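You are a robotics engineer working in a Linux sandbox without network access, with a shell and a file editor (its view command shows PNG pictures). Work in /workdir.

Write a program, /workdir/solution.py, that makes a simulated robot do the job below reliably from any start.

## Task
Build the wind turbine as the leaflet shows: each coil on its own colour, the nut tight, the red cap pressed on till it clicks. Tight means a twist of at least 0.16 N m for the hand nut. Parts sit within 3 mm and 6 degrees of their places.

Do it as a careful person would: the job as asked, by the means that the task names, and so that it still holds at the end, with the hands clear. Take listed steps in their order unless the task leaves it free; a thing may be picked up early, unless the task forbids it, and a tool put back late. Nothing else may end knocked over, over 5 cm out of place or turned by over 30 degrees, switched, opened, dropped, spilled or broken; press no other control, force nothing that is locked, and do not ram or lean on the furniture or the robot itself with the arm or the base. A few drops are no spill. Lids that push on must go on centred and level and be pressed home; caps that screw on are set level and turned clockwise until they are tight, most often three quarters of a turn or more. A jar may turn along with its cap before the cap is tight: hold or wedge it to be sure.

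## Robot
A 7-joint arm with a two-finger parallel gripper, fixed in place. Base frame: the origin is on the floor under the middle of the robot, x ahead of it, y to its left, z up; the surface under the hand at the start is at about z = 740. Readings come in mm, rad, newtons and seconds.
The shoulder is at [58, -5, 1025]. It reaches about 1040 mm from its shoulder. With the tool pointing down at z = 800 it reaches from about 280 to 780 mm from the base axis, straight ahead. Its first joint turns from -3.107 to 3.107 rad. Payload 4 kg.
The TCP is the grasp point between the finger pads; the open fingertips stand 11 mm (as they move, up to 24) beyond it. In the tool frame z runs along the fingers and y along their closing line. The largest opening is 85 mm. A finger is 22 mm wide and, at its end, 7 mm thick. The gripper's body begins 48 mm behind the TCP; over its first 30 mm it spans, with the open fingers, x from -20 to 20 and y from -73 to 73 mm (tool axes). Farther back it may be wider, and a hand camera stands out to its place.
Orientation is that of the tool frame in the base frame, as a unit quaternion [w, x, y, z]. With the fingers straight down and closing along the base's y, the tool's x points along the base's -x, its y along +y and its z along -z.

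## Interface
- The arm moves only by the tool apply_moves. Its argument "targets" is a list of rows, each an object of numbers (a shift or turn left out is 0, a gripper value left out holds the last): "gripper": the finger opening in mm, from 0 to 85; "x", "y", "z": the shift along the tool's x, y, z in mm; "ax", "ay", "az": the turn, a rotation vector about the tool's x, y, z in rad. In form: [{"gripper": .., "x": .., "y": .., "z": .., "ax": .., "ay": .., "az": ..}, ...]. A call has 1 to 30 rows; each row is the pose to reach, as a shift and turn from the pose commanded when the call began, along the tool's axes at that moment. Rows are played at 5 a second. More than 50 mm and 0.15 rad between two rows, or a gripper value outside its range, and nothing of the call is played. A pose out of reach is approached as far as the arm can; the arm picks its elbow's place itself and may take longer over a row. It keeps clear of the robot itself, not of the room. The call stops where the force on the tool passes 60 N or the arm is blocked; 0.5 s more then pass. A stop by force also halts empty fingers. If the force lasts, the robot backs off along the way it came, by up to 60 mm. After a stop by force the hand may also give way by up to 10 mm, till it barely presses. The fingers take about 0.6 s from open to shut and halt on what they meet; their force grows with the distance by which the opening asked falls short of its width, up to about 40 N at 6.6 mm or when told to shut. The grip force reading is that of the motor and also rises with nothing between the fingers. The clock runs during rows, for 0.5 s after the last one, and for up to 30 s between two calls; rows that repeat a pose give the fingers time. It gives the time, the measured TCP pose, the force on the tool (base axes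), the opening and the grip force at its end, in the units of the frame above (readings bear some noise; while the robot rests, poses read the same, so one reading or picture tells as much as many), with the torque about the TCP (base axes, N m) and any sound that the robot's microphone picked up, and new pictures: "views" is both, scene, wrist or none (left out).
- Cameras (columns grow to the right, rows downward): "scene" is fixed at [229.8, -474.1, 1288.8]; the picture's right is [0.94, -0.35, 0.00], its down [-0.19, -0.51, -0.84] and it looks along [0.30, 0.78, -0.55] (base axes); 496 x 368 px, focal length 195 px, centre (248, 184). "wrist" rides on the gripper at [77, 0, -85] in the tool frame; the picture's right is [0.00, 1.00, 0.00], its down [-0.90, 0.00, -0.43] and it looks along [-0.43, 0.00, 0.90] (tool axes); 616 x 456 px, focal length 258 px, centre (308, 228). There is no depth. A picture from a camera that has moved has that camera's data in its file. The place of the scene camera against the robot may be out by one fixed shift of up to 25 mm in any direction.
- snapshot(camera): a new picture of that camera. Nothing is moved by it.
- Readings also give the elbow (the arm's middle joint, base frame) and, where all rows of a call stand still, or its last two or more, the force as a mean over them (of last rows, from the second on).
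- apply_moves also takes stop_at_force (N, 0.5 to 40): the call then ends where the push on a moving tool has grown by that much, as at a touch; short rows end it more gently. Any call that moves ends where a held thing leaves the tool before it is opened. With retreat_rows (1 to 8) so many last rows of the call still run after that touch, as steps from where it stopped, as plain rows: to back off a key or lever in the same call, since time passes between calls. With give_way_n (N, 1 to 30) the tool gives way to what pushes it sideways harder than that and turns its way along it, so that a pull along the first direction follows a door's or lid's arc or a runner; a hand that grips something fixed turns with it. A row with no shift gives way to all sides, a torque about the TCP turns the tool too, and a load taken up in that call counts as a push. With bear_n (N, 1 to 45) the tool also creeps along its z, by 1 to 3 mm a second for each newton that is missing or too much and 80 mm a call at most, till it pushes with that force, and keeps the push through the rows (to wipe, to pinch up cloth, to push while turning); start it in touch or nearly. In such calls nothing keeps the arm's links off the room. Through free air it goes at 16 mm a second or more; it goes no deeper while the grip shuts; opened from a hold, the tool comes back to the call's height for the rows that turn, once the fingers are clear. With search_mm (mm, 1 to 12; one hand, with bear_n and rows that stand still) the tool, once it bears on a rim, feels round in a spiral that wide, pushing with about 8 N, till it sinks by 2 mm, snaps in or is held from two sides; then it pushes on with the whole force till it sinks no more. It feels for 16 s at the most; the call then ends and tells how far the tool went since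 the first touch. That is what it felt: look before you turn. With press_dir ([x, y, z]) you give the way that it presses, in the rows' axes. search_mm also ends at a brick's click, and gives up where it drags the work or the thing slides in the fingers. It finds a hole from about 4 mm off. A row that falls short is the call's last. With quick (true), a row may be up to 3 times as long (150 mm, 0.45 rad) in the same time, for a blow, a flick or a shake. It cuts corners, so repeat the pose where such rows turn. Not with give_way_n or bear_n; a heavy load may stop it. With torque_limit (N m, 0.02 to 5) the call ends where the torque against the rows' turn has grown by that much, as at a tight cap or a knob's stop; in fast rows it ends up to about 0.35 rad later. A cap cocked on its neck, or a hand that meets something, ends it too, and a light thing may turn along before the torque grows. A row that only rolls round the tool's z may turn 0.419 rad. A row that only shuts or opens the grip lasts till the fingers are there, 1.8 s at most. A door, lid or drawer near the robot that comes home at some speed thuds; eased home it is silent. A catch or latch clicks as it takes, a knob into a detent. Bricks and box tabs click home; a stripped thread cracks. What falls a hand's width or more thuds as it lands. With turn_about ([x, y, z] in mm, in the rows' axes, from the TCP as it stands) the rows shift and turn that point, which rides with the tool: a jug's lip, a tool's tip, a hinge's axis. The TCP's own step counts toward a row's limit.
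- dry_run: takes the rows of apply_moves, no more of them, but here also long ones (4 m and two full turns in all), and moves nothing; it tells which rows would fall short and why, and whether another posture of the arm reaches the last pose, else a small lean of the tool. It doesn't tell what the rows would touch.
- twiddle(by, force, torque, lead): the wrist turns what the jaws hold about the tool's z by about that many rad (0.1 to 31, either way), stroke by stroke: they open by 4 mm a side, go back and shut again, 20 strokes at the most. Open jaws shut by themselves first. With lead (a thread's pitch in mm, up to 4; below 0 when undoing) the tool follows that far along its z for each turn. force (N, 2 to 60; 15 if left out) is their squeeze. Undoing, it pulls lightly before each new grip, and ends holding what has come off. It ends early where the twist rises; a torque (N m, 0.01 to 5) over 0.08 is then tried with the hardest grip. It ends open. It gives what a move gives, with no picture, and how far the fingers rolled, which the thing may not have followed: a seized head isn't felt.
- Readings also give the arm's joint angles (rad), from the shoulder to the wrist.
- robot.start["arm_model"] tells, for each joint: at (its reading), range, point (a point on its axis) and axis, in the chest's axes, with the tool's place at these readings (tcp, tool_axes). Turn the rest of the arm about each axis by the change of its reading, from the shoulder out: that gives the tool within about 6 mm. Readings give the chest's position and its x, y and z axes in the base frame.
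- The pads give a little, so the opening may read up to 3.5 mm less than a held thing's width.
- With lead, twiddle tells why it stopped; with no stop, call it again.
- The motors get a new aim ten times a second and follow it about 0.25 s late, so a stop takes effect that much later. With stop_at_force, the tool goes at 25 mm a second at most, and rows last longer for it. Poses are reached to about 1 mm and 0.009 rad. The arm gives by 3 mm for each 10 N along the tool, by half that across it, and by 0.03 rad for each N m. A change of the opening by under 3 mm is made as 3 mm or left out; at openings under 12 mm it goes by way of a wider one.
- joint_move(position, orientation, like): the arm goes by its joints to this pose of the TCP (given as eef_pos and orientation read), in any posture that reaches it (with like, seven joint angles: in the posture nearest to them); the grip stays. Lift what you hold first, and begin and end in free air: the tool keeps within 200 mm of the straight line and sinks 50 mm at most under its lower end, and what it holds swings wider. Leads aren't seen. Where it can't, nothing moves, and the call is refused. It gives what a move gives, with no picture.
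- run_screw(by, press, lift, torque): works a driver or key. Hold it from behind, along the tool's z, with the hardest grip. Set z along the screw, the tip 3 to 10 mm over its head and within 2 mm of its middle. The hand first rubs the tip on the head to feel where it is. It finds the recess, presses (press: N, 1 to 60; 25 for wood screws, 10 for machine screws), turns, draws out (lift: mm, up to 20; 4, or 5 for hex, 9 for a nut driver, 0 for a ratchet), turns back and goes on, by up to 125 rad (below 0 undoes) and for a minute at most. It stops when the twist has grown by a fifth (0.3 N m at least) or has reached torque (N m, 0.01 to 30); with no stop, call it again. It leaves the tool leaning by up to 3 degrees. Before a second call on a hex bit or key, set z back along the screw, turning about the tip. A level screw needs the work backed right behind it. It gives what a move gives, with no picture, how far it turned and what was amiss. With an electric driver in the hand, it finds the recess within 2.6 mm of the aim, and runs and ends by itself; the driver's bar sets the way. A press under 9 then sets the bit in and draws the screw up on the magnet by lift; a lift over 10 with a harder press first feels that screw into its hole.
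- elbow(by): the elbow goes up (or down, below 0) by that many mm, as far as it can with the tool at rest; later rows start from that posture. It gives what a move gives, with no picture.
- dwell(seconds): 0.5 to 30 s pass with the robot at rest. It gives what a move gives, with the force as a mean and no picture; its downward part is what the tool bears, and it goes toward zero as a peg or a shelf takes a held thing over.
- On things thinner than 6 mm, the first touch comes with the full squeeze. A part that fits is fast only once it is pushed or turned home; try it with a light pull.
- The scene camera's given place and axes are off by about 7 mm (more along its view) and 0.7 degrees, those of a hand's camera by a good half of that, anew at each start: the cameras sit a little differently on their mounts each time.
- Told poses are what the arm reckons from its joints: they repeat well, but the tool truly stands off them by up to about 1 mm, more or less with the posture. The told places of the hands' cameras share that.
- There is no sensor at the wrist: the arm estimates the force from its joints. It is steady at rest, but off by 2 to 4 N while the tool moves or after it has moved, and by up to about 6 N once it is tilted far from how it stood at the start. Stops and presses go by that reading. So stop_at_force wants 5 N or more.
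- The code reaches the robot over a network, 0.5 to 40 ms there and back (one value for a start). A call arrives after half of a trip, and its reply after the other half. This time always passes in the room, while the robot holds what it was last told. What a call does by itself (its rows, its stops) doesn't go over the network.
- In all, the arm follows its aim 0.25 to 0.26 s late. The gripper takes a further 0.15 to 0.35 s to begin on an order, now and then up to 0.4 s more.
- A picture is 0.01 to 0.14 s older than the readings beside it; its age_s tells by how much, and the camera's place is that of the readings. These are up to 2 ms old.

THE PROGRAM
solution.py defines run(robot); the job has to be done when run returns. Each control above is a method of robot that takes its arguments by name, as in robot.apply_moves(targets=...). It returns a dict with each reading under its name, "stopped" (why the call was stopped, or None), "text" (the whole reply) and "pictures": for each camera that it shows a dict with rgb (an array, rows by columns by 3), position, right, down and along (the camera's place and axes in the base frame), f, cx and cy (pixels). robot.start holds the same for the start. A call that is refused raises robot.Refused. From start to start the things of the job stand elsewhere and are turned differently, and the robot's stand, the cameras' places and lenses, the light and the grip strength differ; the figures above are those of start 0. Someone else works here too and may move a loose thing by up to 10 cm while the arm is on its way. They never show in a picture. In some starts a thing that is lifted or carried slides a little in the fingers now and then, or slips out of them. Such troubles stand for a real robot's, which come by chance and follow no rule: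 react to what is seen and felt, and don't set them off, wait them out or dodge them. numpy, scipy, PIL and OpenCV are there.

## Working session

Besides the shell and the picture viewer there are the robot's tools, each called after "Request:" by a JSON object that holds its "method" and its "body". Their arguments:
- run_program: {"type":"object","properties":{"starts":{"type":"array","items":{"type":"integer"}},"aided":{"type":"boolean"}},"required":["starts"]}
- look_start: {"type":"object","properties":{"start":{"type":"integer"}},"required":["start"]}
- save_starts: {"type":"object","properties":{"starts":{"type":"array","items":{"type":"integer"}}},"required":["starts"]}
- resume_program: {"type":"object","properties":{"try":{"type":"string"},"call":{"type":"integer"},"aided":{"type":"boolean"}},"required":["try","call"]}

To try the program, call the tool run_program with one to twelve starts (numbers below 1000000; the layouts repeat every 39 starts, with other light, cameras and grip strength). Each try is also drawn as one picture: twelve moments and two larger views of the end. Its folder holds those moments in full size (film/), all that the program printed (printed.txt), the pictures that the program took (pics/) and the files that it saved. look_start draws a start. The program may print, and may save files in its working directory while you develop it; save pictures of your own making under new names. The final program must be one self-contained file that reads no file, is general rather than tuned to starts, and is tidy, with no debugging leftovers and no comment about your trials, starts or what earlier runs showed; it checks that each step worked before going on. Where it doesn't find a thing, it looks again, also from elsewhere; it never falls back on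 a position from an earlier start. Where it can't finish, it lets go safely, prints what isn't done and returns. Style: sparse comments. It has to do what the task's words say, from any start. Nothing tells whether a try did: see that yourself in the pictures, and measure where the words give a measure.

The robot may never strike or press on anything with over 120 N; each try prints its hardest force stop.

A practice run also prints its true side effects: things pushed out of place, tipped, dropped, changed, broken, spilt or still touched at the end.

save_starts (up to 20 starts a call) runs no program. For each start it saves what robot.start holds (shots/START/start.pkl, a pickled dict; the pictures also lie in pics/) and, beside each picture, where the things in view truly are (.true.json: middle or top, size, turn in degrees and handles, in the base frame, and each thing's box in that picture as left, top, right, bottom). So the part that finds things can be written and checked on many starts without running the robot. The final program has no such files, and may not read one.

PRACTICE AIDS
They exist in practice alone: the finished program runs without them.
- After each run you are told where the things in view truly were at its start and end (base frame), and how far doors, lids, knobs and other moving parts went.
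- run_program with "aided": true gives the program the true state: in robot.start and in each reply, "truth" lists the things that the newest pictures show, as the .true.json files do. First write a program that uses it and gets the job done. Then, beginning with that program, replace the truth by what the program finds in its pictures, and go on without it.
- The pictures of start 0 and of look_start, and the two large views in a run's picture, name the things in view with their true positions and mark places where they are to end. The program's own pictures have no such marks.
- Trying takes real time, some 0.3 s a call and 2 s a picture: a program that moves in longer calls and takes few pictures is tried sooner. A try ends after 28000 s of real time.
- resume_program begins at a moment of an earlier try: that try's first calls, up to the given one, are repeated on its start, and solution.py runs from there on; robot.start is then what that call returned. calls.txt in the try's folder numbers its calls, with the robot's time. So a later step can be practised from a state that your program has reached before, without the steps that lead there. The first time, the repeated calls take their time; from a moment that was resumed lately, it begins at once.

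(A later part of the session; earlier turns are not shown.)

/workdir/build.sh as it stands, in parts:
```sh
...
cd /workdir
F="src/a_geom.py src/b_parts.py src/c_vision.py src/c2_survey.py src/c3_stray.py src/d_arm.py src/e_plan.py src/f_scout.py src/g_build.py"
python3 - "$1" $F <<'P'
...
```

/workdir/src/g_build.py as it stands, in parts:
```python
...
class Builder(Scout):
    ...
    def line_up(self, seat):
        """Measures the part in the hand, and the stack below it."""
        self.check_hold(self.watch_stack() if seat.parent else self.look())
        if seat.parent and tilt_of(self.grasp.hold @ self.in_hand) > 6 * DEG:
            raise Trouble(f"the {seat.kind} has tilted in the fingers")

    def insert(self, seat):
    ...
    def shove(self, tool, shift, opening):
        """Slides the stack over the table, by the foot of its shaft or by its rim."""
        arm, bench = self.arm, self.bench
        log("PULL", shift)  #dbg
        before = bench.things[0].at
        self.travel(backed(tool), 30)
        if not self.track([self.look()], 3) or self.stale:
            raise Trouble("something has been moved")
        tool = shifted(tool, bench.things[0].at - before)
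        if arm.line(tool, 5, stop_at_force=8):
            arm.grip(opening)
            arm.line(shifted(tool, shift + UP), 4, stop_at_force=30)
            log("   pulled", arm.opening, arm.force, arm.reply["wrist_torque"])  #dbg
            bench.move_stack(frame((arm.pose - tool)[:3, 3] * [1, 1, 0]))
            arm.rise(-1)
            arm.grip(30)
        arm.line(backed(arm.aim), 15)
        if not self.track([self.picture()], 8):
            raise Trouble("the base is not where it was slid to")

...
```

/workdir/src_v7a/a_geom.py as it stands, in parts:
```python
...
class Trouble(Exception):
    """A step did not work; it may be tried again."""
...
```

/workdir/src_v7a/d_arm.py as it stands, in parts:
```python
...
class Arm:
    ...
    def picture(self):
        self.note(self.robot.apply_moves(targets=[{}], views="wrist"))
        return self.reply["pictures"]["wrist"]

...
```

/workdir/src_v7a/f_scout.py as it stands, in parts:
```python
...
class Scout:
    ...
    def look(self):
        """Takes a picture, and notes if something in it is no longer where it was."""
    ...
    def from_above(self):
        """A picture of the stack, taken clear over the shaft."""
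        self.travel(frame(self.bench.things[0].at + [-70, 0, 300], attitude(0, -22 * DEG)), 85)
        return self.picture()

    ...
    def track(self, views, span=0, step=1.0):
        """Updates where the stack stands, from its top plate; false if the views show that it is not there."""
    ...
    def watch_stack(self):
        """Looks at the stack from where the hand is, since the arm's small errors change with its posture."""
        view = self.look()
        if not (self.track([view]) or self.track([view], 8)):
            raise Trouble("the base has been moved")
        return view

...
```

View /workdir/v/a.png

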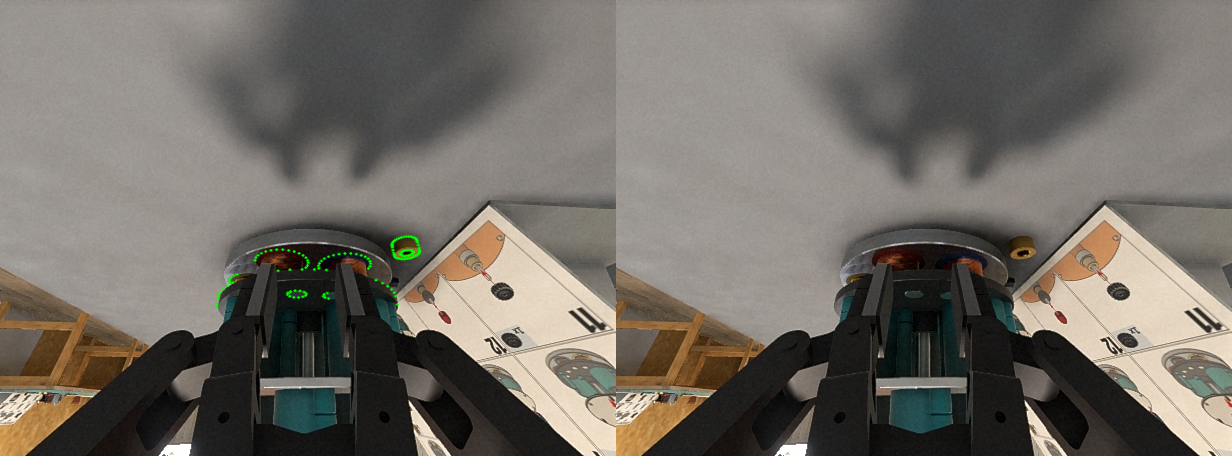

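```bash
cd /workdir; python3 - <<'E'
p='src/g_build.py'; s=open(p).read()
def rep(a,b):
    global s
    assert s.count(a)==1,a
    s=s.replace(a,b)
rep('''        if not self.track([self.look()], 3) or self.stale:
            raise Trouble("something has been moved")
''','''        self.watch_stack()
        if self.stale:
            raise Trouble("something has been moved")
''')
rep('''self.track([self.picture()], 8):''','''self.track([self.from_above()], 8):''')
open(p,'w').write(s)
E
./build.sh; grep -n "def shove" -A22 src/g_build.py
```

```text
2106 lines
173:    def shove(self, tool, shift, opening):
174-        """Slides the stack over the table, by the foot of its shaft or by its rim."""
175-        arm, bench = self.arm, self.bench
176-        log("PULL", shift)  #dbg
177-        before = bench.things[0].at
178-        self.travel(backed(tool), 30)
179-        self.watch_stack()
180-        if self.stale:
181-            raise Trouble("something has been moved")
182-        tool = shifted(tool, bench.things[0].at - before)
183-        if arm.line(tool, 5, stop_at_force=8):
184-            arm.grip(opening)
185-            arm.line(shifted(tool, shift + UP), 4, stop_at_force=30)
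186-            log("   pulled", arm.opening, arm.force, arm.reply["wrist_torque"])  #dbg
187-            bench.move_stack(frame((arm.pose - tool)[:3, 3] * [1, 1, 0]))
188-            arm.rise(-1)
189-            arm.grip(30)
190-        arm.line(backed(arm.aim), 15)
191-        if not self.track([self.from_above()], 8):
192-            raise Trouble("the base is not where it was slid to")
193-
194-    def advance(self, seats):
195-        plan, self.arm.heard = self.bench.next_plan(seats), ""
```

Request:
{"method": "resume_program", "body": {"try": "036_start92", "call": 564, "aided": true}}

```text
start 92: the program ran to its end; ended at 2118 s after 366 calls; force stops 0; side effects: none; picture: runs/039_start92/film.png
truly, at the start (base frame, mm): turbine base middle [647.0, 100.0, 864.0], turned -90.0 degrees; red coil middle [486.0, 393.0, 748.0], turned 105.0 degrees; yellow coil middle [453.0, 181.0, 748.0], turned -139.0 degrees; blue coil middle [464.0, 107.0, 748.0], turned -96.0 degrees; red coil middle [447.0, 249.0, 748.0], turned -122.0 degrees; yellow coil middle [445.0, 54.0, 748.0], turned -90.0 degrees; blue coil middle [513.0, 329.0, 748.0], turned -87.0 degrees; ball bearing middle [427.0, 341.0, 746.0], turned -161.0 degrees; magnet disc middle [652.0, 326.0, 753.0], turned -80.0 degrees; wind scoop middle [421.0, -55.0, 775.0], turned -15.0 degrees; wind scoop middle [614.0, -305.0, 775.0], turned -61.0 degrees; wind scoop middle [423.0, -269.0, 775.0], turned 139.0 degrees; wind scoop middle [509.0, -14.0, 775.0], turned -81.0 degrees; wind scoop middle [445.0, -135.0, 775.0], turned -100.0 degrees; wind scoop middle [523.0, -253.0, 775.0], turned -12.0 degrees; pegged disc middle [663.0, -105.0, 751.0], turned -8.0 degrees
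truly, at the end (base frame, mm): turbine base middle [704.0, 68.0, 864.0], turned -88.0 degrees; magnet disc middle [697.0, 67.0, 793.0], turned -89.0 degrees; wind scoop middle [746.0, 54.0, 888.0], turned -30.0 degrees; wind scoop middle [709.0, 19.0, 823.0], turned -89.0 degrees; wind scoop middle [661.0, 33.0, 888.0], turned -149.0 degrees; wind scoop middle [649.0, 81.0, 823.0], turned 151.0 degrees; pegged disc middle [697.0, 68.0, 859.0], turned 31.0 degrees; cover disc middle [696.0, 68.0, 924.0], turned 31.0 degrees; hand nut middle [697.0, 68.0, 968.0], turned 47.0 degrees; rain cap middle [697.0, 68.0, 988.0], turned 98.0 degrees
Not done: the cap was not heard to click
```

```bash
cd /workdir; grep -vE "   pic|travel|   found|plan bush|CHECK|   hold|   left" runs/039_start92/log.txt | cut -c1-190 | head -130
```

```text
[564 0s 1r] resumed from /workdir/states/1173.0_662_51_1020.pkl 1173.0 [662.3, 51.4, 1019.5]
[564 0s 3r] PULL [  5.64 -39.6   -0.  ]
[567 1186s 11r]    track cover disc [0.0, 0.0, 0.0, 0.0, 0.0, 0.0] 0.0 0
[570 1193s 36r]    pulled 30.3 [-0.8 13.1 -1.7] [0.13, 0.12, -0.11]
[575 1203s 68r]    track cover disc [-0.99, 5.53, -0.06, 0.0, 0.0, 0.0] 1.0 122
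[578 1212s 75r]    sight bush [0.17, -0.58, 0.0, 0.0, 0.0, 0.0] 1.0 22
[580 1215s 77r]    sight bush [-0.18, 0.08, 0.0, 0.0, 0.0, 0.0] 0.71 76
[582 1219s 80r]    grip 21.3 23.7 [-1.5 -1.9  0.8]
[583 1220s 81r]    taken [-0.31, 0.05, -0.41, -0.0, -0.0, -0.0] 0.25 42
[589 1229s 91r]    down -0.13 [ 0.2  0.1 -0.8] [0.84, 0.1, -0.17, -0.06, -0.16, 0.04]
[593 1234s 97r]    placed bush [0.2, 0.46, 0.07, 0.0, 0.0, 0.0] 0.69 45
[595 1239s 101r]    sight bush [-0.05, 1.11, 0.0, 0.0, 0.0, 0.0] 0.88 63
[597 1241s 103r]    sight bush [0.25, 0.01, 0.0, 0.0, 0.0, 0.0] 0.85 128
[599 1246s 106r]    grip 21.3 23.5 [-0.8 -1.1  0.4]
[600 1246s 107r]    taken [0.48, 0.12, 0.03, -0.0, -0.0, 0.0] 0.7 41
[604 1254s 118r]    track cover disc [0.02, 0.43, 0.19, 0.0, 0.0, 0.02] 1.0 81
[606 1259s 127r]    down 0.08 [ 0.8 -0.7  0. ] [0.12, -0.31, 0.08, 0.08, -0.3, -0.23]
[610 1263s 142r]    placed bush [0.14, -0.32, 0.0, 0.0, 0.0, 0.0] 0.57 37
[610 1263s 142r] plan nut 0 inf None
[610 1263s 143r] plan nut 6 8.0 [-18, -18]
[612 1271s 148r]    sight nut [-0.59, 0.68, 0.0, 0.0, 0.0, 0.0] 0.99 74
[614 1274s 150r]    sight nut [0.06, -0.12, 0.0, 0.0, 0.0, 0.0] 0.96 146
[616 1279s 153r]    grip 30.9 23.4 [1.1 0.9 0.6]
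[617 1279s 154r]    taken [-0.4, 0.18, -0.2, -0.0, 0.0, -0.0] 0.67 46
[622 1287s 163r]    down -0.36 [1.3 0.3 2.3] [0.02, -0.45, -0.37, -0.12, 0.01, 0.12]
[626 1291s 167r]    placed nut [0.04, -0.34, -0.06, 0.0, 0.0, 0.0] 0.96 72
[626 1291s 167r] plan nut 0 8.0 [0, 0]
[628 1293s 169r]    sight nut [0.19, -0.09, 0.0, 0.0, 0.0, 0.0] 0.99 70
[630 1295s 170r]    sight nut [0.05, 0.27, 0.0, 0.0, 0.0, 0.0] 0.92 140
[632 1299s 173r]    grip 30.9 23.5 [ 0.3 -1.9 -2.3]
[633 1300s 175r]    taken [-0.12, 0.24, -0.05, -0.0, -0.0, 0.0] 0.87 44
[636 1306s 182r]    track cover disc [0.17, -0.24, -0.36, 0.0, 0.0, -0.22] 0.99 68
[638 1310s 206r] SHORT stopped in row 12: the force on the tool changed by as much as was asked; the commanded pose now lies on the row's line, as far along as the tool got
[638 1310s 206r]    down 8.83 [4.  0.1 0. ] [1.23, 0.58, 8.83, 0.05, -0.25, 0.07]
[640 1311s 224r]    roll 0.0 True 0.0 [696.79  68.66 990.22] [ 5.8 -0.6 -0.2] [0.22, 0.26, 0.13] 30.0
[641 1318s 236r]    roll -5.41 True -5.41 [695.29  68.56 990.42] [ 0.2 -1.8 -2.6] [0.27, 0.14, 0.1] 40.5
[642 1325s 297r]    roll 5.41 True 5.42 [695.69  67.66 989.32] [-2.8 -3.8 -0.2] [0.37, -0.17, -0.08] 30.9
[643 1331s 305r]    roll -5.41 True -5.41 [695.89  67.86 989.12] [ 1.2 -1.5  0.6] [0.33, 0.16, -0.05] 39.9
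[644 1337s 368r]    roll 5.41 True 5.41 [696.19  68.06 988.22] [ 1.4 -2.1  0.5] [0.5, 0.01, 0.01] 31.2
[645 1343s 374r]    roll -5.41 True -5.41 [695.79  67.96 987.32] [ 0.  -0.6 -1.8] [0.15, -0.02, -0.02] 39.9
[646 1350s 437r]    roll 5.41 True 5.41 [695.99  67.86 987.32] [ 3.1 -0.5  1. ] [0.21, 0.22, -0.01] 30.3
[647 1356s 444r]    roll -5.41 True -5.41 [695.69  68.36 986.82] [ 1.6  0.5 -2.4] [-0.13, 0.32, -0.12] 40.5
[648 1365s 527r]    roll 5.41 True 5.41 [696.19  67.76 985.92] [ 1.7 -1.5  0. ] [0.28, 0.3, -0.03] 30.9
[649 1371s 534r]    roll -5.41 True -5.41 [695.49  68.46 985.42] [-0.1 -0.7 -1.4] [0.15, -0.12, -0.03] 39.6
[650 1379s 611r]    roll 5.41 True 5.41 [695.59  67.66 984.62] [ 1.1 -1.   0.1] [-0.02, 0.09, 0.04] 31.2
[651 1385s 619r]    roll -5.41 True -5.41 [696.09  68.56 984.72] [ 1.  -0.5 -1.4] [0.22, 0.21, -0.16] 39.9
[652 1389s 659r] SHORT stopped in row 7: the torque grew by the amount asked; the commanded pose is now the measured one
[652 1389s 659r]    roll 5.41 False 1.52 [696.19  68.46 984.12] [ 1.7  0.5 -0.4] [0.04, 0.18, -0.12] 30.3
[653 1391s 671r]    roll -0.6 True -0.6 [695.99  68.56 984.32] [-0.2 -1.3 -2.2] [0.3, 0.05, 0.0] 30.3
[654 1393s 677r]    roll -0.92 True -0.93 [696.59  68.46 984.12] [ 0.6 -0.1 -1.7] [-0.01, 0.13, 0.05] 40.5
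[655 1399s 739r]    roll 5.41 True 5.41 [696.49  68.26 983.02] [ 1.1  1.1 -2.6] [-0.07, 0.2, -0.11] 31.2
[656 1405s 747r]    roll -5.41 True -5.41 [696.39  68.36 982.92] [ 1.4 -0.6 -1.3] [0.18, 0.27, 0.04] 39.9
[657 1411s 803r] SHORT stopped in row 15: the torque grew by the amount asked; the commanded pose is now the measured one
[657 1411s 803r]    roll 5.41 False 4.4 [696.39  69.06 981.92] [ 0.4 -0.3 -0.2] [0.17, 0.12, -0.08] 30.3
[658 1422s 876r] SHORT the twist at the wrist rose to the torque asked for
[658 1422s 876r] ingers rolled: 0.017 | strokes: 2 | stopped: the twist at the wrist rose to the torque asked for [0.24, -0.04, -0.1]
[661 1425s 878r]    placed nut [0.22, 0.76, 0.38, 0.0, 0.0, 0.0] 0.83 54
[661 1425s 878r] plan cap 0 10.2 [0, 0]
[663 1430s 882r]    sight cap [-0.83, -0.06, 0.0, 0.0, 0.0, 0.0] 1.0 56
[665 1432s 884r]    sight cap [0.01, -0.05, 0.0, 0.0, 0.0, 0.0] 1.0 122
[667 1436s 887r]    grip 21.6 24.0 [ 3.2 -0.1 -1.7]
[668 1437s 888r]    taken [-0.05, 0.15, 0.02, 0.0, 0.0, 0.0] 0.73 33
[671 1444s 896r]    track cover disc [-0.29, 0.29, 0.24, 0.0, 0.0, 0.09] 1.0 81
[673 1447s 910r] SHORT stopped in row 7: the force on the tool changed by as much as was asked; the commanded pose now lies on the row's line, as far along as the tool got
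[673 1447s 910r]    down 6.89 [ 0.3 -1.3  0.4] [-0.0, -0.26, 6.89, -0.02, -0.06, -0.13]
[676 1450s 923r]    track cover disc [0.12, -0.11, 0.02, 0.0, 0.0, 0.0] 1.0 71
[678 1452s 938r] SHORT stopped in row 6: the force on the tool changed by as much as was asked; the commanded pose now lies on the row's line, as far along as the tool got
[679 1462s 1042r] SHORT stopped in row 6: it sank and bears again, or is held from two sides; the commanded pose is now the measured one
[679 1462s 1042r]    bear 8 {'search_mm': 3.5} [ 696.62   72.17 1004.58] [-1.1 -2.5  1. ] topped in row 6: it sank and bears again, or is held from two sides; the commanded pose is now the m
[681 1464s 1057r]    down 2.02 [-1.4 -2.4  3.4] [1.31, 3.63, 2.01, -0.16, -0.86, 0.35]
[683 1466s 1093r]    bear 18 {} [ 698.4    72.41 1000.87] [ 1.2 -1.9 13.4] 1.0]]
[688 1474s 1137r] SHORT stopped in row 9: the force on the tool changed by as much as was asked; the commanded pose now lies on the row's line, as far along as the tool got
[689 1476s 1150r]    bear 45 {} [ 696.1    72.81 1011.77] [-7.8 -2.1 40. ] .0001, 1.0]]
[696 1485s 1193r] DOUBT cap [695.47  68.59 976.28] 64 0.0
[696 1485s 1193r]    placed cap [0.0, 0.0, 0.0, 0.0, 0.0, 0.0] 0.0 64
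[696 1485s 1194r]    track cover disc [-0.31, 0.2, -0.19, 0.0, 0.0, 0.14] 1.0 85
[696 1485s 1194r]    placed cap [0.0, 0.0, 0.0, 0.0, 0.0, 0.0] 0.0 64
[696 1485s 1194r] TROUBLE the cap is not in its place 
[713 1515s 1216r]    track cover disc [-0.14, -0.51, -0.11, 0.0, 0.0, -0.09] 0.82 200
[715 1518s 1218r]    track cover disc [0.25, -0.1, 0.21, 0.0, 0.0, -0.18] 1.0 93
[715 1518s 1221r] SURVEY missing {'cap': 1}
[715 1518s 1221r]    placed cap [0.2, -0.2, 0.07, 0.0, 0.0, 0.0] 0.04 149
[715 1518s 1326r] SUSPECT cap [681.27 132.17 929.18] 90
[725 1568s 1363r]    stray cap free 0.58 [681.72 132.78 928.82] 92 -> 0.54 [681.64 132.76 929.18] 90 515
[725 1568s 1363r] SUSPECT cap [812. 200. 751.] 90
[725 1568s 1363r] SUSPECT cap [759.27   2.17 929.18] 90
[725 1568s 1363r] SUSPECT cap [814. 150. 751.] 90
[725 1568s 1363r] SUSPECT cap [773.27 116.17 929.18] 90
[725 1568s 1363r] plan cap 18 inf None
[725 1568s 1363r] plan cap 18 inf None
[725 1568s 1363r] plan cap 0 inf None
[725 1568s 1364r] plan cap 18 inf None
[725 1568s 1364r] TROUBLE there is no way to bring a cap to its place 
[745 1610s 1392r]    track cover disc [-0.0, -0.07, -0.44, 0.0, 0.0, -0.0] 0.79 208
[747 1614s 1395r]    track cover disc [0.21, 0.01, 0.3, 0.0, 0.0, 0.29] 1.0 92
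[747 1614s 1399r] SURVEY missing {'cap': 1}
[747 1614s 1399r]    placed cap [0.0, 0.0, 0.0, 0.0, 0.0, 0.0] 0.0 44
[747 1614s 1519r] SUSPECT cap [681.48 132.11 929.03] 90
[757 1663s 1553r]    stray cap free 0.55 [681.87 132.87 928.59] 93 -> 0.52 [681.83 132.86 929.03] 90 514
[757 1663s 1553r] SUSPECT cap [812. 212. 751.] 90
[757 1663s 1553r] SUSPECT cap [783.48 106.11 929.03] 90
[757 1663s 1553r] SUSPECT cap [814. 154. 751.] 90
[757 1663s 1553r] SUSPECT cap [783.48  24.11 929.03] 90
[757 1663s 1553r] plan cap 18 inf None
[757 1663s 1554r] plan cap 18 inf None
[757 1663s 1554r] plan cap 0 inf None
[757 1663s 1554r] plan cap 18 inf None
[757 1663s 1554r] TROUBLE there is no way to bring a cap to its place 
[787 1718s 1592r]    track cover disc [-0.09, 0.05, -0.05, 0.0, 0.0, 0.0] 0.87 214
[789 1721s 1594r]    track cover disc [-0.18, 0.14, 0.22, 0.0, 0.0, -0.16] 1.0 87
[789 1721s 1599r] SURVEY missing {'cap': 1}
[789 1721s 1599r]    placed cap [0.0, 0.0, 0.0, 0.0, 0.0, 0.0] 0.0 142
[789 1721s 1734r] SUSPECT cap [798. 106. 751.] 90
[793 1760s 1755r]    stray cap free 0.29 [810.72 112.22 764.27] 62 -> 0.17 [811.33 110.47 751.  ] 90 192
[793 1760s 1755r] SUSPECT cap [681.21 132.31 929.21] 90
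[804 1783s 1776r]    stray cap free 0.52 [681.89 132.64 928.71] 92 -> 0.48 [681.73 132.58 929.21] 90 515
[804 1783s 1776r] SUSPECT cap [812. 212. 751.] 90
[813 1812s 1799r]    stray cap free 0.3 [812.21 201.3  758.94] 68 -> 0.17 [813.21 199.31 751.  ] 90 401
[813 1812s 1799r] SUSPECT cap [814. 154. 751.] 90
[823 1843s 1821r]    stray cap free 0.53 [817.34 149.14 760.85] 60 -> 0.53 [817.34 149.14 760.85] 60 390
[823 1843s 1821r] SUSPECT cap [781.21 -21.69 929.21] 90
[823 1843s 1822r] plan cap 18 inf None
[823 1843s 1823r] plan cap 18 inf None
[823 1843s 1823r] plan cap 0 inf None
[823 1843s 1823r] plan cap 18 inf None
[823 1843s 1823r] plan cap 0 inf None
[823 1843s 1824r] plan cap 18 inf None
[823 1843s 1825r] TROUBLE there is no way to bring a cap to its place 
[842 1891s 1857r]    track cover disc [-0.24, 0.08, -0.08, 0.0, 0.0, 0.0] 0.84 179
[844 1895s 1860r]    track cover disc [0.26, -0.29, 0.07, 0.0, 0.0, 0.23] 1.0 94
```

```bash
cd /workdir && ls && wc -l src/*.py && cat build.sh && tail -60 runs/039_start92/log.txt
```

```text
base0.py
base1.py
build.sh
check_events.py
check_final.py
ends.py
ev.sh
ev2.sh
ev3.sh
exp_drop.py
exp_rescue.py
lg.sh
lib.py
m0.npy
meas.py
meas2.py
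pics
runs
seqs.pkl
shots
sol_final_v6a.py
sol_v3_dev.py
solution.py
src
src_v1
src_v2
src_v4a
src_v4b
src_v4c
src_v5a
src_v5b
src_v6a
src_v7a
start0
states
t0.py
t1.py
t10.py
t11.py
t12.py
t13.py
t14.py
t15.py
t16.py
t17.py
t18.py
t19.py
t2.py
t20.py
t21.py
t22.py
t23.py
t24.py
t25.py
t26.py
t27.py
t28.py
t29.py
t3.py
t30.py
t31.py
t32.py
t33.py
t34.py
t35.py
t36.py
t37.py
t38.py
t39.py
t4.py
t40.py
t41.py
t42.py
t43.py
t44.py
t5.py
t6.py
t7.py
t8.py
t9.py
v
   167 src/a_geom.py
   233 src/b_parts.py
   196 src/c2_survey.py
    76 src/c3_stray.py
   239 src/c_vision.py
    99 src/d_arm.py
   467 src/e_plan.py
   238 src/f_scout.py
   277 src/g_build.py
   104 src/z_debug.py
  2096 total
#!/bin/bash
cd /workdir
F="src/a_geom.py src/b_parts.py src/c_vision.py src/c2_survey.py src/c3_stray.py src/d_arm.py src/e_plan.py src/f_scout.py src/g_build.py"
python3 - "$1" $F <<'P'
import sys
s="\n\n\n".join(open(f).read().strip("\n") for f in sys.argv[2:])+"\n"
if sys.argv[1]=="final": s="".join(l for l in s.splitlines(True) if not l.rstrip().endswith("#dbg"))
else: s+=open("src/z_debug.py").read()
open("solution.py","w").write(s)
compile(s,"solution.py","exec")
print(len(s.splitlines()),"lines")
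P
[876 1992s 2154r] travel 22 rows to [ 665.24   13.66 1034.01  133.34   15.  ]
[878 2027s 2169r]    pic [0.72, 0.01, 0.68, 0.23, -0.0, -0.17] q [ 0.2  0.8 -0.4  0.7  0.5  1.5  2.1] F [-2.4 -0.7 -0.6]
[878 2027s 2169r] travel 10 rows to [ 630.59    9.78 1034.01   72.22    5.  ]
[880 2031s 2171r]    pic [0.36, -0.18, 0.28, 0.29, 0.07, 0.13] q [ 0.1  0.9 -0.3  0.5  0.3  1.8  1.2] F [ 1.6 -2.1  0.5]
[880 2031s 2171r] travel 11 rows to [ 610.88   12.49 1034.01   -0.49  -25.  ]
[882 2034s 2173r]    pic [-0.11, -0.11, 0.41, 0.04, -0.08, 0.08] q [ 0.1  0.4 -0.1  1.4  0.1  0.8 -0.1] F [-2.4 -0.2 -1.1]
[882 2034s 2173r] travel 11 rows to [ 586.5    13.01 1034.01  -71.02    5.  ]
[884 2038s 2175r]    pic [0.35, 0.06, -0.44, 0.02, 0.23, 0.02] q [ 0.2  0.7  0.1  0.8 -0.2  1.6 -1.2] F [-0.2 -0.9  0. ]
[884 2038s 2175r] travel 10 rows to [ 616.77   14.75 1034.01 -137.76   15.  ]
[886 2041s 2177r]    pic [0.45, -0.07, 0.36, 0.25, 0.06, -0.01] q [ 0.3  0.6  0.3  1.1 -0.4  1.3 -2.2] F [-0.2 -0.1 -0.4]
[886 2041s 2183r]    stray cap free 0.59 [681.69 132.88 928.48] 92 -> 0.55 [681.54 132.9  929.01] 90 515
[886 2041s 2183r] SUSPECT cap [812. 202. 751.] 90
[886 2041s 2183r] SUSPECT cap [820. 144. 751.] 90
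[886 2041s 2183r] SUSPECT cap [783.44  24.07 929.01] 90
[886 2041s 2183r] SUSPECT cap [824. -34. 751.] 90
[886 2041s 2184r] CHECKPOINT before cap
[886 2041s 2184r] plan cap 18 20.5 [35, -55]
[886 2041s 2184r] travel 7 rows to [ 622.53   11.93 1027.59 -173.17   35.  ]
[888 2050s 2188r]    pic [0.32, 0.12, -0.27, -0.04, -0.09, 0.17] q [ 0.5  0.4  0.4  1.6 -0.5  0.6 -2.6] F [-3.   0.3 -2.1]
[888 2050s 2188r]    sight cap [-0.13, -0.6, 0.0, -0.0, -0.0, -0.3] 0.39 78
[890 2053s 2190r]    pic [0.74, 0.1, -0.29, -0.06, -0.11, 0.05] q [ 0.4  0.5  0.4  1.7 -0.6  0.4 -2.4] F [-0.3  0.8 -2.9]
[890 2053s 2190r]    sight cap [-0.43, 0.18, 0.0, 0.0, 0.0, 1.19] 0.36 139
[892 2057s 2203r]    grip 21.6 23.5 [-1.   1.4 -0.3]
[893 2058s 2208r]    pic [-0.13, 0.42, 0.17, -0.06, -0.09, -0.07] q [ 0.3  0.5  0.2  1.8 -0.7  0.4 -2.4] F [-1.1  1.4 -0.3]
[893 2058s 2208r]    taken [0.58, 0.04, 0.15, 0.01, 0.0, 0.01] 0.3 23
[894 2059s 2212r] travel 22 rows to [546.52  20.97 788.15 -90.97 -55.  ]
[896 2065s 2218r]    pic [0.28, 0.12, -0.3, 0.26, 0.04, -0.1] q [ 1.   1.2  0.5  1.2  0.4  1.2 -2.2] F [ 1.7 -1.1  0.2]
[896 2065s 2219r]    hold [1.18, 0.03, -0.84, -0.0, -0.0, -0.0] 0.74 21 21.6 SLID
[896 2065s 2219r] CHECKPOINT over the seat of cap
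[898 2068s 2221r]    down 1.78 [ 0.8 -1.7  2.8] [0.52, 0.21, 1.82, 0.2, -0.08, -0.07]
[899 2069s 2222r]    pic [0.31, 0.45, 2.26, 0.16, -0.08, -0.1] q [ 1.   1.3  0.5  1.2  0.4  1.2 -2.2] F [ 1.1 -1.7  2.8]
[899 2069s 2222r]    hold [0.51, 0.03, -0.36, -0.0, 0.0, 0.0] 0.67 21 21.6 
[902 2073s 2225r]    pic [-0.01, 0.48, -0.86, -0.11, 0.29, -0.03] q [ 1.   1.2  0.5  1.2  0.4  1.2 -2.2] F [ 0.7 -1.6 -0.6]
[902 2073s 2225r]    placed cap [0.48, -0.49, -0.21, 0.0, 0.0, 0.0] 1.0 42
[902 2073s 2225r] CHECKPOINT before cap
[902 2073s 2225r] plan cap 0 9.0 [0, 0]
[903 2074s 2226r] travel 25 rows to [546.49  19.23 848.28  60.77  -0.  ]
[905 2081s 2229r]    pic [-0.24, -0.26, -0.16, -0.04, 0.15, 0.01] q [-0.1  1.  -1.   1.4  0.8  1.2  0.5] F [ 1.5 -1.1  0.4]
[905 2081s 2230r]    sight cap [0.52, -0.4, 0.0, 0.0, 0.0, 0.0] 1.0 56
[907 2083s 2231r]    pic [0.18, 0.01, -0.14, -0.05, 0.1, 0.01] q [-0.1  1.  -0.9  1.4  0.9  1.1  0.4] F [ 0.7  0.  -0.3]
[907 2083s 2231r]    sight cap [0.07, 0.12, 0.0, 0.0, 0.0, 0.0] 1.0 122
[909 2087s 2234r]    grip 21.9 23.1 [-0.2 -3.  -2.8]
[910 2088s 2235r]    pic [-0.16, 0.25, -0.11, -0.07, 0.13, 0.01] q [-0.1  1.1 -0.9  1.4  0.9  1.1  0.4] F [-0.2 -3.1 -2.8]
[910 2088s 2235r]    taken [-0.41, 0.16, -0.09, 0.0, -0.0, -0.0] 0.93 34
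[912 2092s 2238r] travel 13 rows to [ 638.96    6.15 1023.2    84.5    -0.  ]
[914 2096s 2242r]    pic [-0.14, -0.41, 0.46, -0.12, -0.01, 0.18] q [ 0.1  0.9 -0.2  0.5  0.2  1.7  1.4] F [ 0.8  0.1 -0.4]
[914 2096s 2242r]    track cover disc [0.08, 0.57, 0.15, 0.0, 0.0, 0.65] 1.0 89
[914 2096s 2242r]    hold [0.0, 0.02, 0.27, -0.0, 0.0, -0.0] 0.94 34 21.9 
[914 2096s 2242r] CHECKPOINT over the seat of cap
[916 2099s 2252r]    down 2.27 [ 1.6 -2.2  3.7] [-0.13, -0.61, 2.27, -0.22, -0.23, -0.16]
[917 2099s 2257r]    pic [-0.04, -0.79, 2.52, -0.12, -0.23, -0.05] q [ 0.   0.9 -0.2  0.6  0.2  1.6  1.4] F [ 1.5 -2.2  3.7]
[917 2099s 2257r]    hold [0.0, -0.0, 0.48, -0.0, -0.0, -0.0] 0.35 34 21.9 
[918 2101s 2272r]    bear 18 {} [ 695.45   68.87 1000.14] [-0.8 -2.5 15.6] .0001, 1.0]]
[923 2108s 2298r] SHORT stopped in row 5: the force on the tool changed by as much as was asked; the commanded pose now lies on the row's line, as far along as the tool got
[924 2110s 2312r] HEARD snap
[924 2110s 2312r]    bear 45 {} [ 694.65   69.07 1021.84] [-5.7 -2.  38.9] .0001, 1.0]] | heard: snap
[929 2115s 2330r]    pic [0.01, -0.58, -0.12, 0.01, -0.02, 0.05] q [ 0.1  0.9 -0.2  0.4  0.2  1.8  1.4] F [ 0.7 -0.8 -1.6]
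[929 2115s 2330r]    placed cap [0.47, -1.16, 0.07, 0.0, 0.0, 0.0] 0.64 62
[929 2115s 2330r] travel 13 rows to [ 320.    0. 1070.    0.    0.]
[930 2118s 2332r] rss MB 365 cpu 666
```

```bash
cd /workdir && cat src/g_build.py
```

```text
# ---------------------------------------------------------------- building

PITCH, SWING = 1.25, 155 * DEG
SNUG, TIGHT = 0.25, 0.3  # N m
# How far over its seat a part may come to rest before it is screwed or pressed home.
STANDOFF = {"nut": 13.0, "cap": 5.0}
# Tries at a seat: a small turn, and whether to feel round for the hole.
TRIES = ((0, False), (0, True), (0, True), (2, True), (-2, True))


class Builder(Scout):
    def __init__(self, robot):
        super().__init__(robot)
        self.grasp, self.faults = None, []
        # Pictures that make no sense can upset the fitting, too.
        self.mishaps = (Trouble, robot.Refused, ValueError, IndexError)

    def holding(self):
        return -3.5 < self.arm.opening - self.grasp.width < 2.5

    def pick(self, plan):
        arm, (part, grasp, tool, _) = self.arm, plan
        self.target, part.pose = part, tool @ inv(grasp.hold)
        self.travel(raised(tool, CRUISE), grasp.opening)
        views = [self.look()]
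        self.sight(part, views, 6)
        arm.line(raised(part.pose @ grasp.hold, 30), rest=1, step=15)
        self.sight(part, views + [self.look()], 1)
        tool = part.pose @ grasp.hold
        if not arm.line(tool, 4, stop_at_force=8):
            if arm.pose[2, 3] > tool[2, 3] + 2.5:
                arm.rise(CRUISE)
                raise Trouble(f"the fingers met something beside the {part.kind}")
            arm.rise(2.5)
            grasp = grasp._replace(hold=inv(part.pose) @ arm.aim)
        self.grasp = grasp
        arm.grip(grasp.width - 8)
        log("   grip", arm.opening, arm.reply["grip_force"], arm.force)  #dbg
        if not self.holding():
            arm.grip(grasp.opening)
            arm.rise(CRUISE)
            raise Trouble(f"the {part.kind} is not between the fingers")
        self.held, self.in_hand = part, inv(grasp.hold)
        view = self.picture()
        fit = refine([view], part.shape, part.pose, self.bench.besides(part), (1, 1, 0.5, 0, 0, 0.05))
        log("   taken", pose_error(inv(view.tool) @ fit.pose, self.in_hand), round(fit.quality, 2), fit.count)  #dbg
        if fit.quality > 0.45:
            self.in_hand = inv(view.tool) @ fit.pose
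        if not arm.rise(CRUISE, step=18):
            raise Trouble(f"the {part.kind} did not come up")

    def check_hold(self, view):
        """Makes sure that the part is still held, and measures it anew if it has slid."""
        part = self.held
        if not self.holding():
            raise Trouble(f"the {part.kind} slipped out")
        axes = rot(UP * heading(view.tool)[0])

        def measure(span, turn, freedom):
            guess = search([view], part.shape, part.pose, (), span, turn, axes=axes[:, [2, 0, 1]])
            return better(*(refine([view], part.shape, pose, (), freedom, axes=axes) for pose in (part.pose, guess)))

        # One view can hardly tell a tilt or a shift from a slide, and it is the slide that weight favours.
        fit = measure((12, 0), 0, (0, 0.3, 1.5, 0, 0, 0))
        if part.shape.radius > 20:
            fit = better(fit, measure((12, 4), 12 * DEG, (1.5, 0.5, 1.5, 0.01, 0.04, 0.02)))
        change = inv(part.pose) @ fit.pose
        moved = max(np.linalg.norm(change[:3, 3]), 30 * np.linalg.norm(rotvec(change[:3, :3])))
        log("   hold", pose_error(inv(view.tool) @ fit.pose, self.in_hand), round(fit.quality, 2), fit.count, self.arm.opening, "SLID" * int(moved > 1 and fit.quality > 0.5))  #dbg
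        if moved > 1 and fit.quality > 0.5:
            part.pose, self.in_hand = fit.pose, inv(view.tool) @ fit.pose

    def goal(self, seat):
        return seat.pose @ inv(self.in_hand)

    def standoff(self, seat):
        """How far the held part's foot is over its seat."""
        pose = self.arm.pose @ self.in_hand
        return pose[2, 3] - seat.pose[2, 3] + 25 * max(tilt_of(inv(seat.pose) @ pose) - DEG, 0)

    def line_up(self, seat):
        """Measures the part in the hand, and the stack below it."""
        self.check_hold(self.watch_stack() if seat.parent else self.look())
        if seat.parent and tilt_of(self.grasp.hold @ self.in_hand) > 6 * DEG:
            raise Trouble(f"the {seat.kind} has tilted in the fingers")

    def insert(self, seat):
        """Lowers the held part into a seat, trying again where it meets a rim."""
        arm, entry, limit = self.arm, self.bench.entry_height(seat), STANDOFF.get(seat.kind, 4.0)
        height = entry - 6
        for turn, feel in TRIES:
            self.line_up(seat)
            checkpoint(self, "over the seat of " + seat.kind)  #dbg
            goal = seat.pose @ flat([0, 0, 0], turn * DEG) @ inv(self.in_hand)
            goal = shifted(goal, INJECT(seat, turn, feel))  #dbg
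            arm.line(raised(goal, height))
            arm.line(raised(goal, -0.5), 2.5 if height < 50 else 4, stop_at_force=8)
            if feel and self.standoff(seat) > limit:
                arm.bear(8, search_mm=3.5)
                arm.line(raised(arm.aim, -self.standoff(seat) - 0.5), 3, stop_at_force=8)
            log("   down", round(self.standoff(seat), 2), arm.force, pose_error(arm.pose, goal))  #dbg
            self.check_hold(self.picture())
            if self.standoff(seat) < limit:
                return
            height = min(self.standoff(seat) + 6, entry - 6)
            arm.rise(height + 6 - self.standoff(seat), step=5)
        raise Trouble(f"the {seat.kind} did not go down")

    def place(self, seat):
        arm, part, entry = self.arm, self.held, self.bench.entry_height(seat)
        self.travel(raised(self.goal(seat), entry))
        try:
            self.insert(seat)
        except Trouble:
            arm.rise(max(entry - self.standoff(seat), 0), step=5, stop_at_force=25)
            raise
        if seat.parent and part.kind == "nut":
            self.screw(self.standoff(seat))
        if seat.parent and part.kind == "cap":
            self.press()
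        arm.grip(self.grasp.width + 8)
        part.pose, self.held = seat.pose, None
        arm.line(backed(arm.aim) if seat.on_shaft else raised(arm.aim, 50), 15)
        views = [self.look()]
        if not (self.seated(seat, views, part)
                or seat.parent and self.track(views, 8) and self.seated(seat, views, part)):
            self.bench.things.remove(part)
            raise Trouble(f"the {part.kind} is not in its place")
        if seat.parent:
            self.bench.add_to_stack(part)
        # A part that is laid on its side may roll.
        self.stale |= part.slant > 0.3

    def screw(self, left):
        """Runs the nut down in long strokes, then tightens it."""
        arm, width = self.arm, self.grasp.width
        for _ in range(14):
            by = to_state(arm.aim)[3] + SWING
            angle, done = arm.roll(by, width - 8, PITCH * by / (2 * np.pi), torque_limit=SNUG)
            left -= PITCH * angle / (2 * np.pi)
            log("   left", left)  #dbg
            if left < (-1.0 if done else 2.5):
                break
            if not done:
                left -= PITCH * arm.roll(-0.6, width - 8)[0] / (2 * np.pi)
            arm.roll(to_state(arm.aim)[3] - SWING, width + 9)
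        checkpoint(self, "run down")  #dbg
        for _ in range(8):
            arm.settle(arm.robot.twiddle(by=4, lead=PITCH, torque=TIGHT, force=20))
            log(arm.reply["text"].split("chest axes")[1][55:].replace("\n", " | "), arm.reply["wrist_torque"])  #dbg
            if "rose to the torque" in (arm.reply["stopped"] or ""):
                return
        self.faults.append("the nut may not be tight")

    def press(self):
        """Presses the cap home, with the fingertips on its top if the grip alone does not do it."""
        arm = self.arm
        if "snap" not in arm.heard:
            arm.bear(18)
        if "snap" not in arm.heard:
            arm.grip(self.grasp.width + 8)
            arm.rise(32, step=10)
            arm.grip(0)
            arm.line(raised(arm.aim, -22), 2.5, stop_at_force=8)
            arm.bear(45)
            if "snap" not in arm.heard:
                arm.rise(-54 * GIVE, step=2)
                arm.rise(54 * GIVE)
            arm.rise(8)
        if "snap" not in arm.heard:
            self.faults.append("the cap was not heard to click")

    def shove(self, tool, shift, opening):
        """Slides the stack over the table, by the foot of its shaft or by its rim."""
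        arm, bench = self.arm, self.bench
        log("PULL", shift)  #dbg
        before = bench.things[0].at
        self.travel(backed(tool), 30)
        self.watch_stack()
        if self.stale:
            raise Trouble("something has been moved")
        tool = shifted(tool, bench.things[0].at - before)
        if arm.line(tool, 5, stop_at_force=8):
            arm.grip(opening)
            arm.line(shifted(tool, shift + UP), 4, stop_at_force=30)
            log("   pulled", arm.opening, arm.force, arm.reply["wrist_torque"])  #dbg
            bench.move_stack(frame((arm.pose - tool)[:3, 3] * [1, 1, 0]))
            arm.rise(-1)
            arm.grip(30)
        arm.line(backed(arm.aim), 15)
        if not self.track([self.from_above()], 8):
            raise Trouble("the base is not where it was slid to")

    def advance(self, seats):
        plan, self.arm.heard = self.bench.next_plan(seats), ""
        if isinstance(plan, Shove):
            return self.shove(*plan)
        if plan.seat.parent and plan.part.kind.endswith("disc"):
            # The disc will hide the stack.
            self.travel(raised(plan.seat.pose @ plan.grasp.hold, self.bench.entry_height(plan.seat)), 85)
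            self.watch_stack()
        self.pick(plan)
        self.place(plan.seat)

    def free_hand(self):
        """Sets a part that is still held down on the table."""
        if self.held and self.holding():
            seats, tools, costs = self.bench.rate_places(
                self.bench.free_seats(self.held), inv(self.in_hand), self.grasp, self.held)
            costs += 0.1 * rows_between(to_state(self.arm.aim), to_state(tools))
            if not np.isfinite(costs.min()):
                raise Trouble(f"there is no room to set the {self.held.kind} down")
            self.place(seats[costs.argmin()])
        elif self.held:
            self.bench.things.remove(self.held)
            self.held = None

    def take_stock(self):
        """Surveys the table; parts that are not on it may be in their seats, or have fallen."""
        bench, near = self.bench, (self.target.at if self.target else SHOULDER)
        chart = self.survey()
        for seat in bench.open_seats():
            if bench.missing(bench.things)[seat.kind] and self.seated(seat, chart.best_views(seat.pose[:3, 3])):
                bench.add_to_stack(Thing(seat.kind, seat.pose))
        self.hunt(chart, near)
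        bench.set_clutter(*chart.clutter(bench.things))
        self.stale = False

    def build(self):
        """Works through the leaflet; gives up after several rounds in a row that add no part."""
        bench, setbacks, best, reason = self.bench, 0, 0, None
        if resumed(self):  #dbg
            bench, self.unfold = self.bench, lambda: None  #dbg
        self.unfold()
        while setbacks < 14:
            try:
                self.free_hand()
                if self.stale:
                    self.take_stock()
                seats = bench.open_seats()
                if not seats:
                    return
                checkpoint(self, "before " + seats[0].kind)  #dbg
                if seats[0].kind == STOP_AT: return  #dbg
                self.advance(seats)
            except self.mishaps as trouble:
                log("TROUBLE", trouble, "" if isinstance(trouble, Trouble) else "Error " + __import__("traceback").format_exc())  #dbg
                self.stale, reason = True, trouble
                self.back_off()
            setbacks, best = (0, len(bench.stack())) if len(bench.stack()) > best else (setbacks + 1, best)
        self.faults.append(f"stopped, since {reason}" if reason else "stopped without headway")

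    def finish(self):
        """Lets go, and takes the hand clear of everything."""
        arm = self.arm
        with suppress(*self.mishaps):
            self.free_hand()
        try:
            if self.held:
                self.held.pose = arm.pose @ self.in_hand
                arm.rise(self.bench.table - self.held.bottom, step=4, stop_at_force=8)
                arm.grip(self.grasp.width + 8)
                self.held = None
                arm.line(backed(arm.aim), 15)
            self.travel(frame([380, 0, self.bench.table + 330], attitude(0, 0)))
        except self.mishaps as trouble:
            self.faults.append(f"the hand is not parked, since {trouble}")


def run(robot):
    builder = Builder(robot)
    builder.build()
    builder.finish()
    left = [f"{n} x {kind}" for kind, n in builder.bench.missing(builder.bench.stack()).items() if n]
    if left:
        builder.faults.append("not built in: " + ", ".join(left))
    print("Not done: " + "; ".join(builder.faults) if builder.faults else "The turbine is built.")
```

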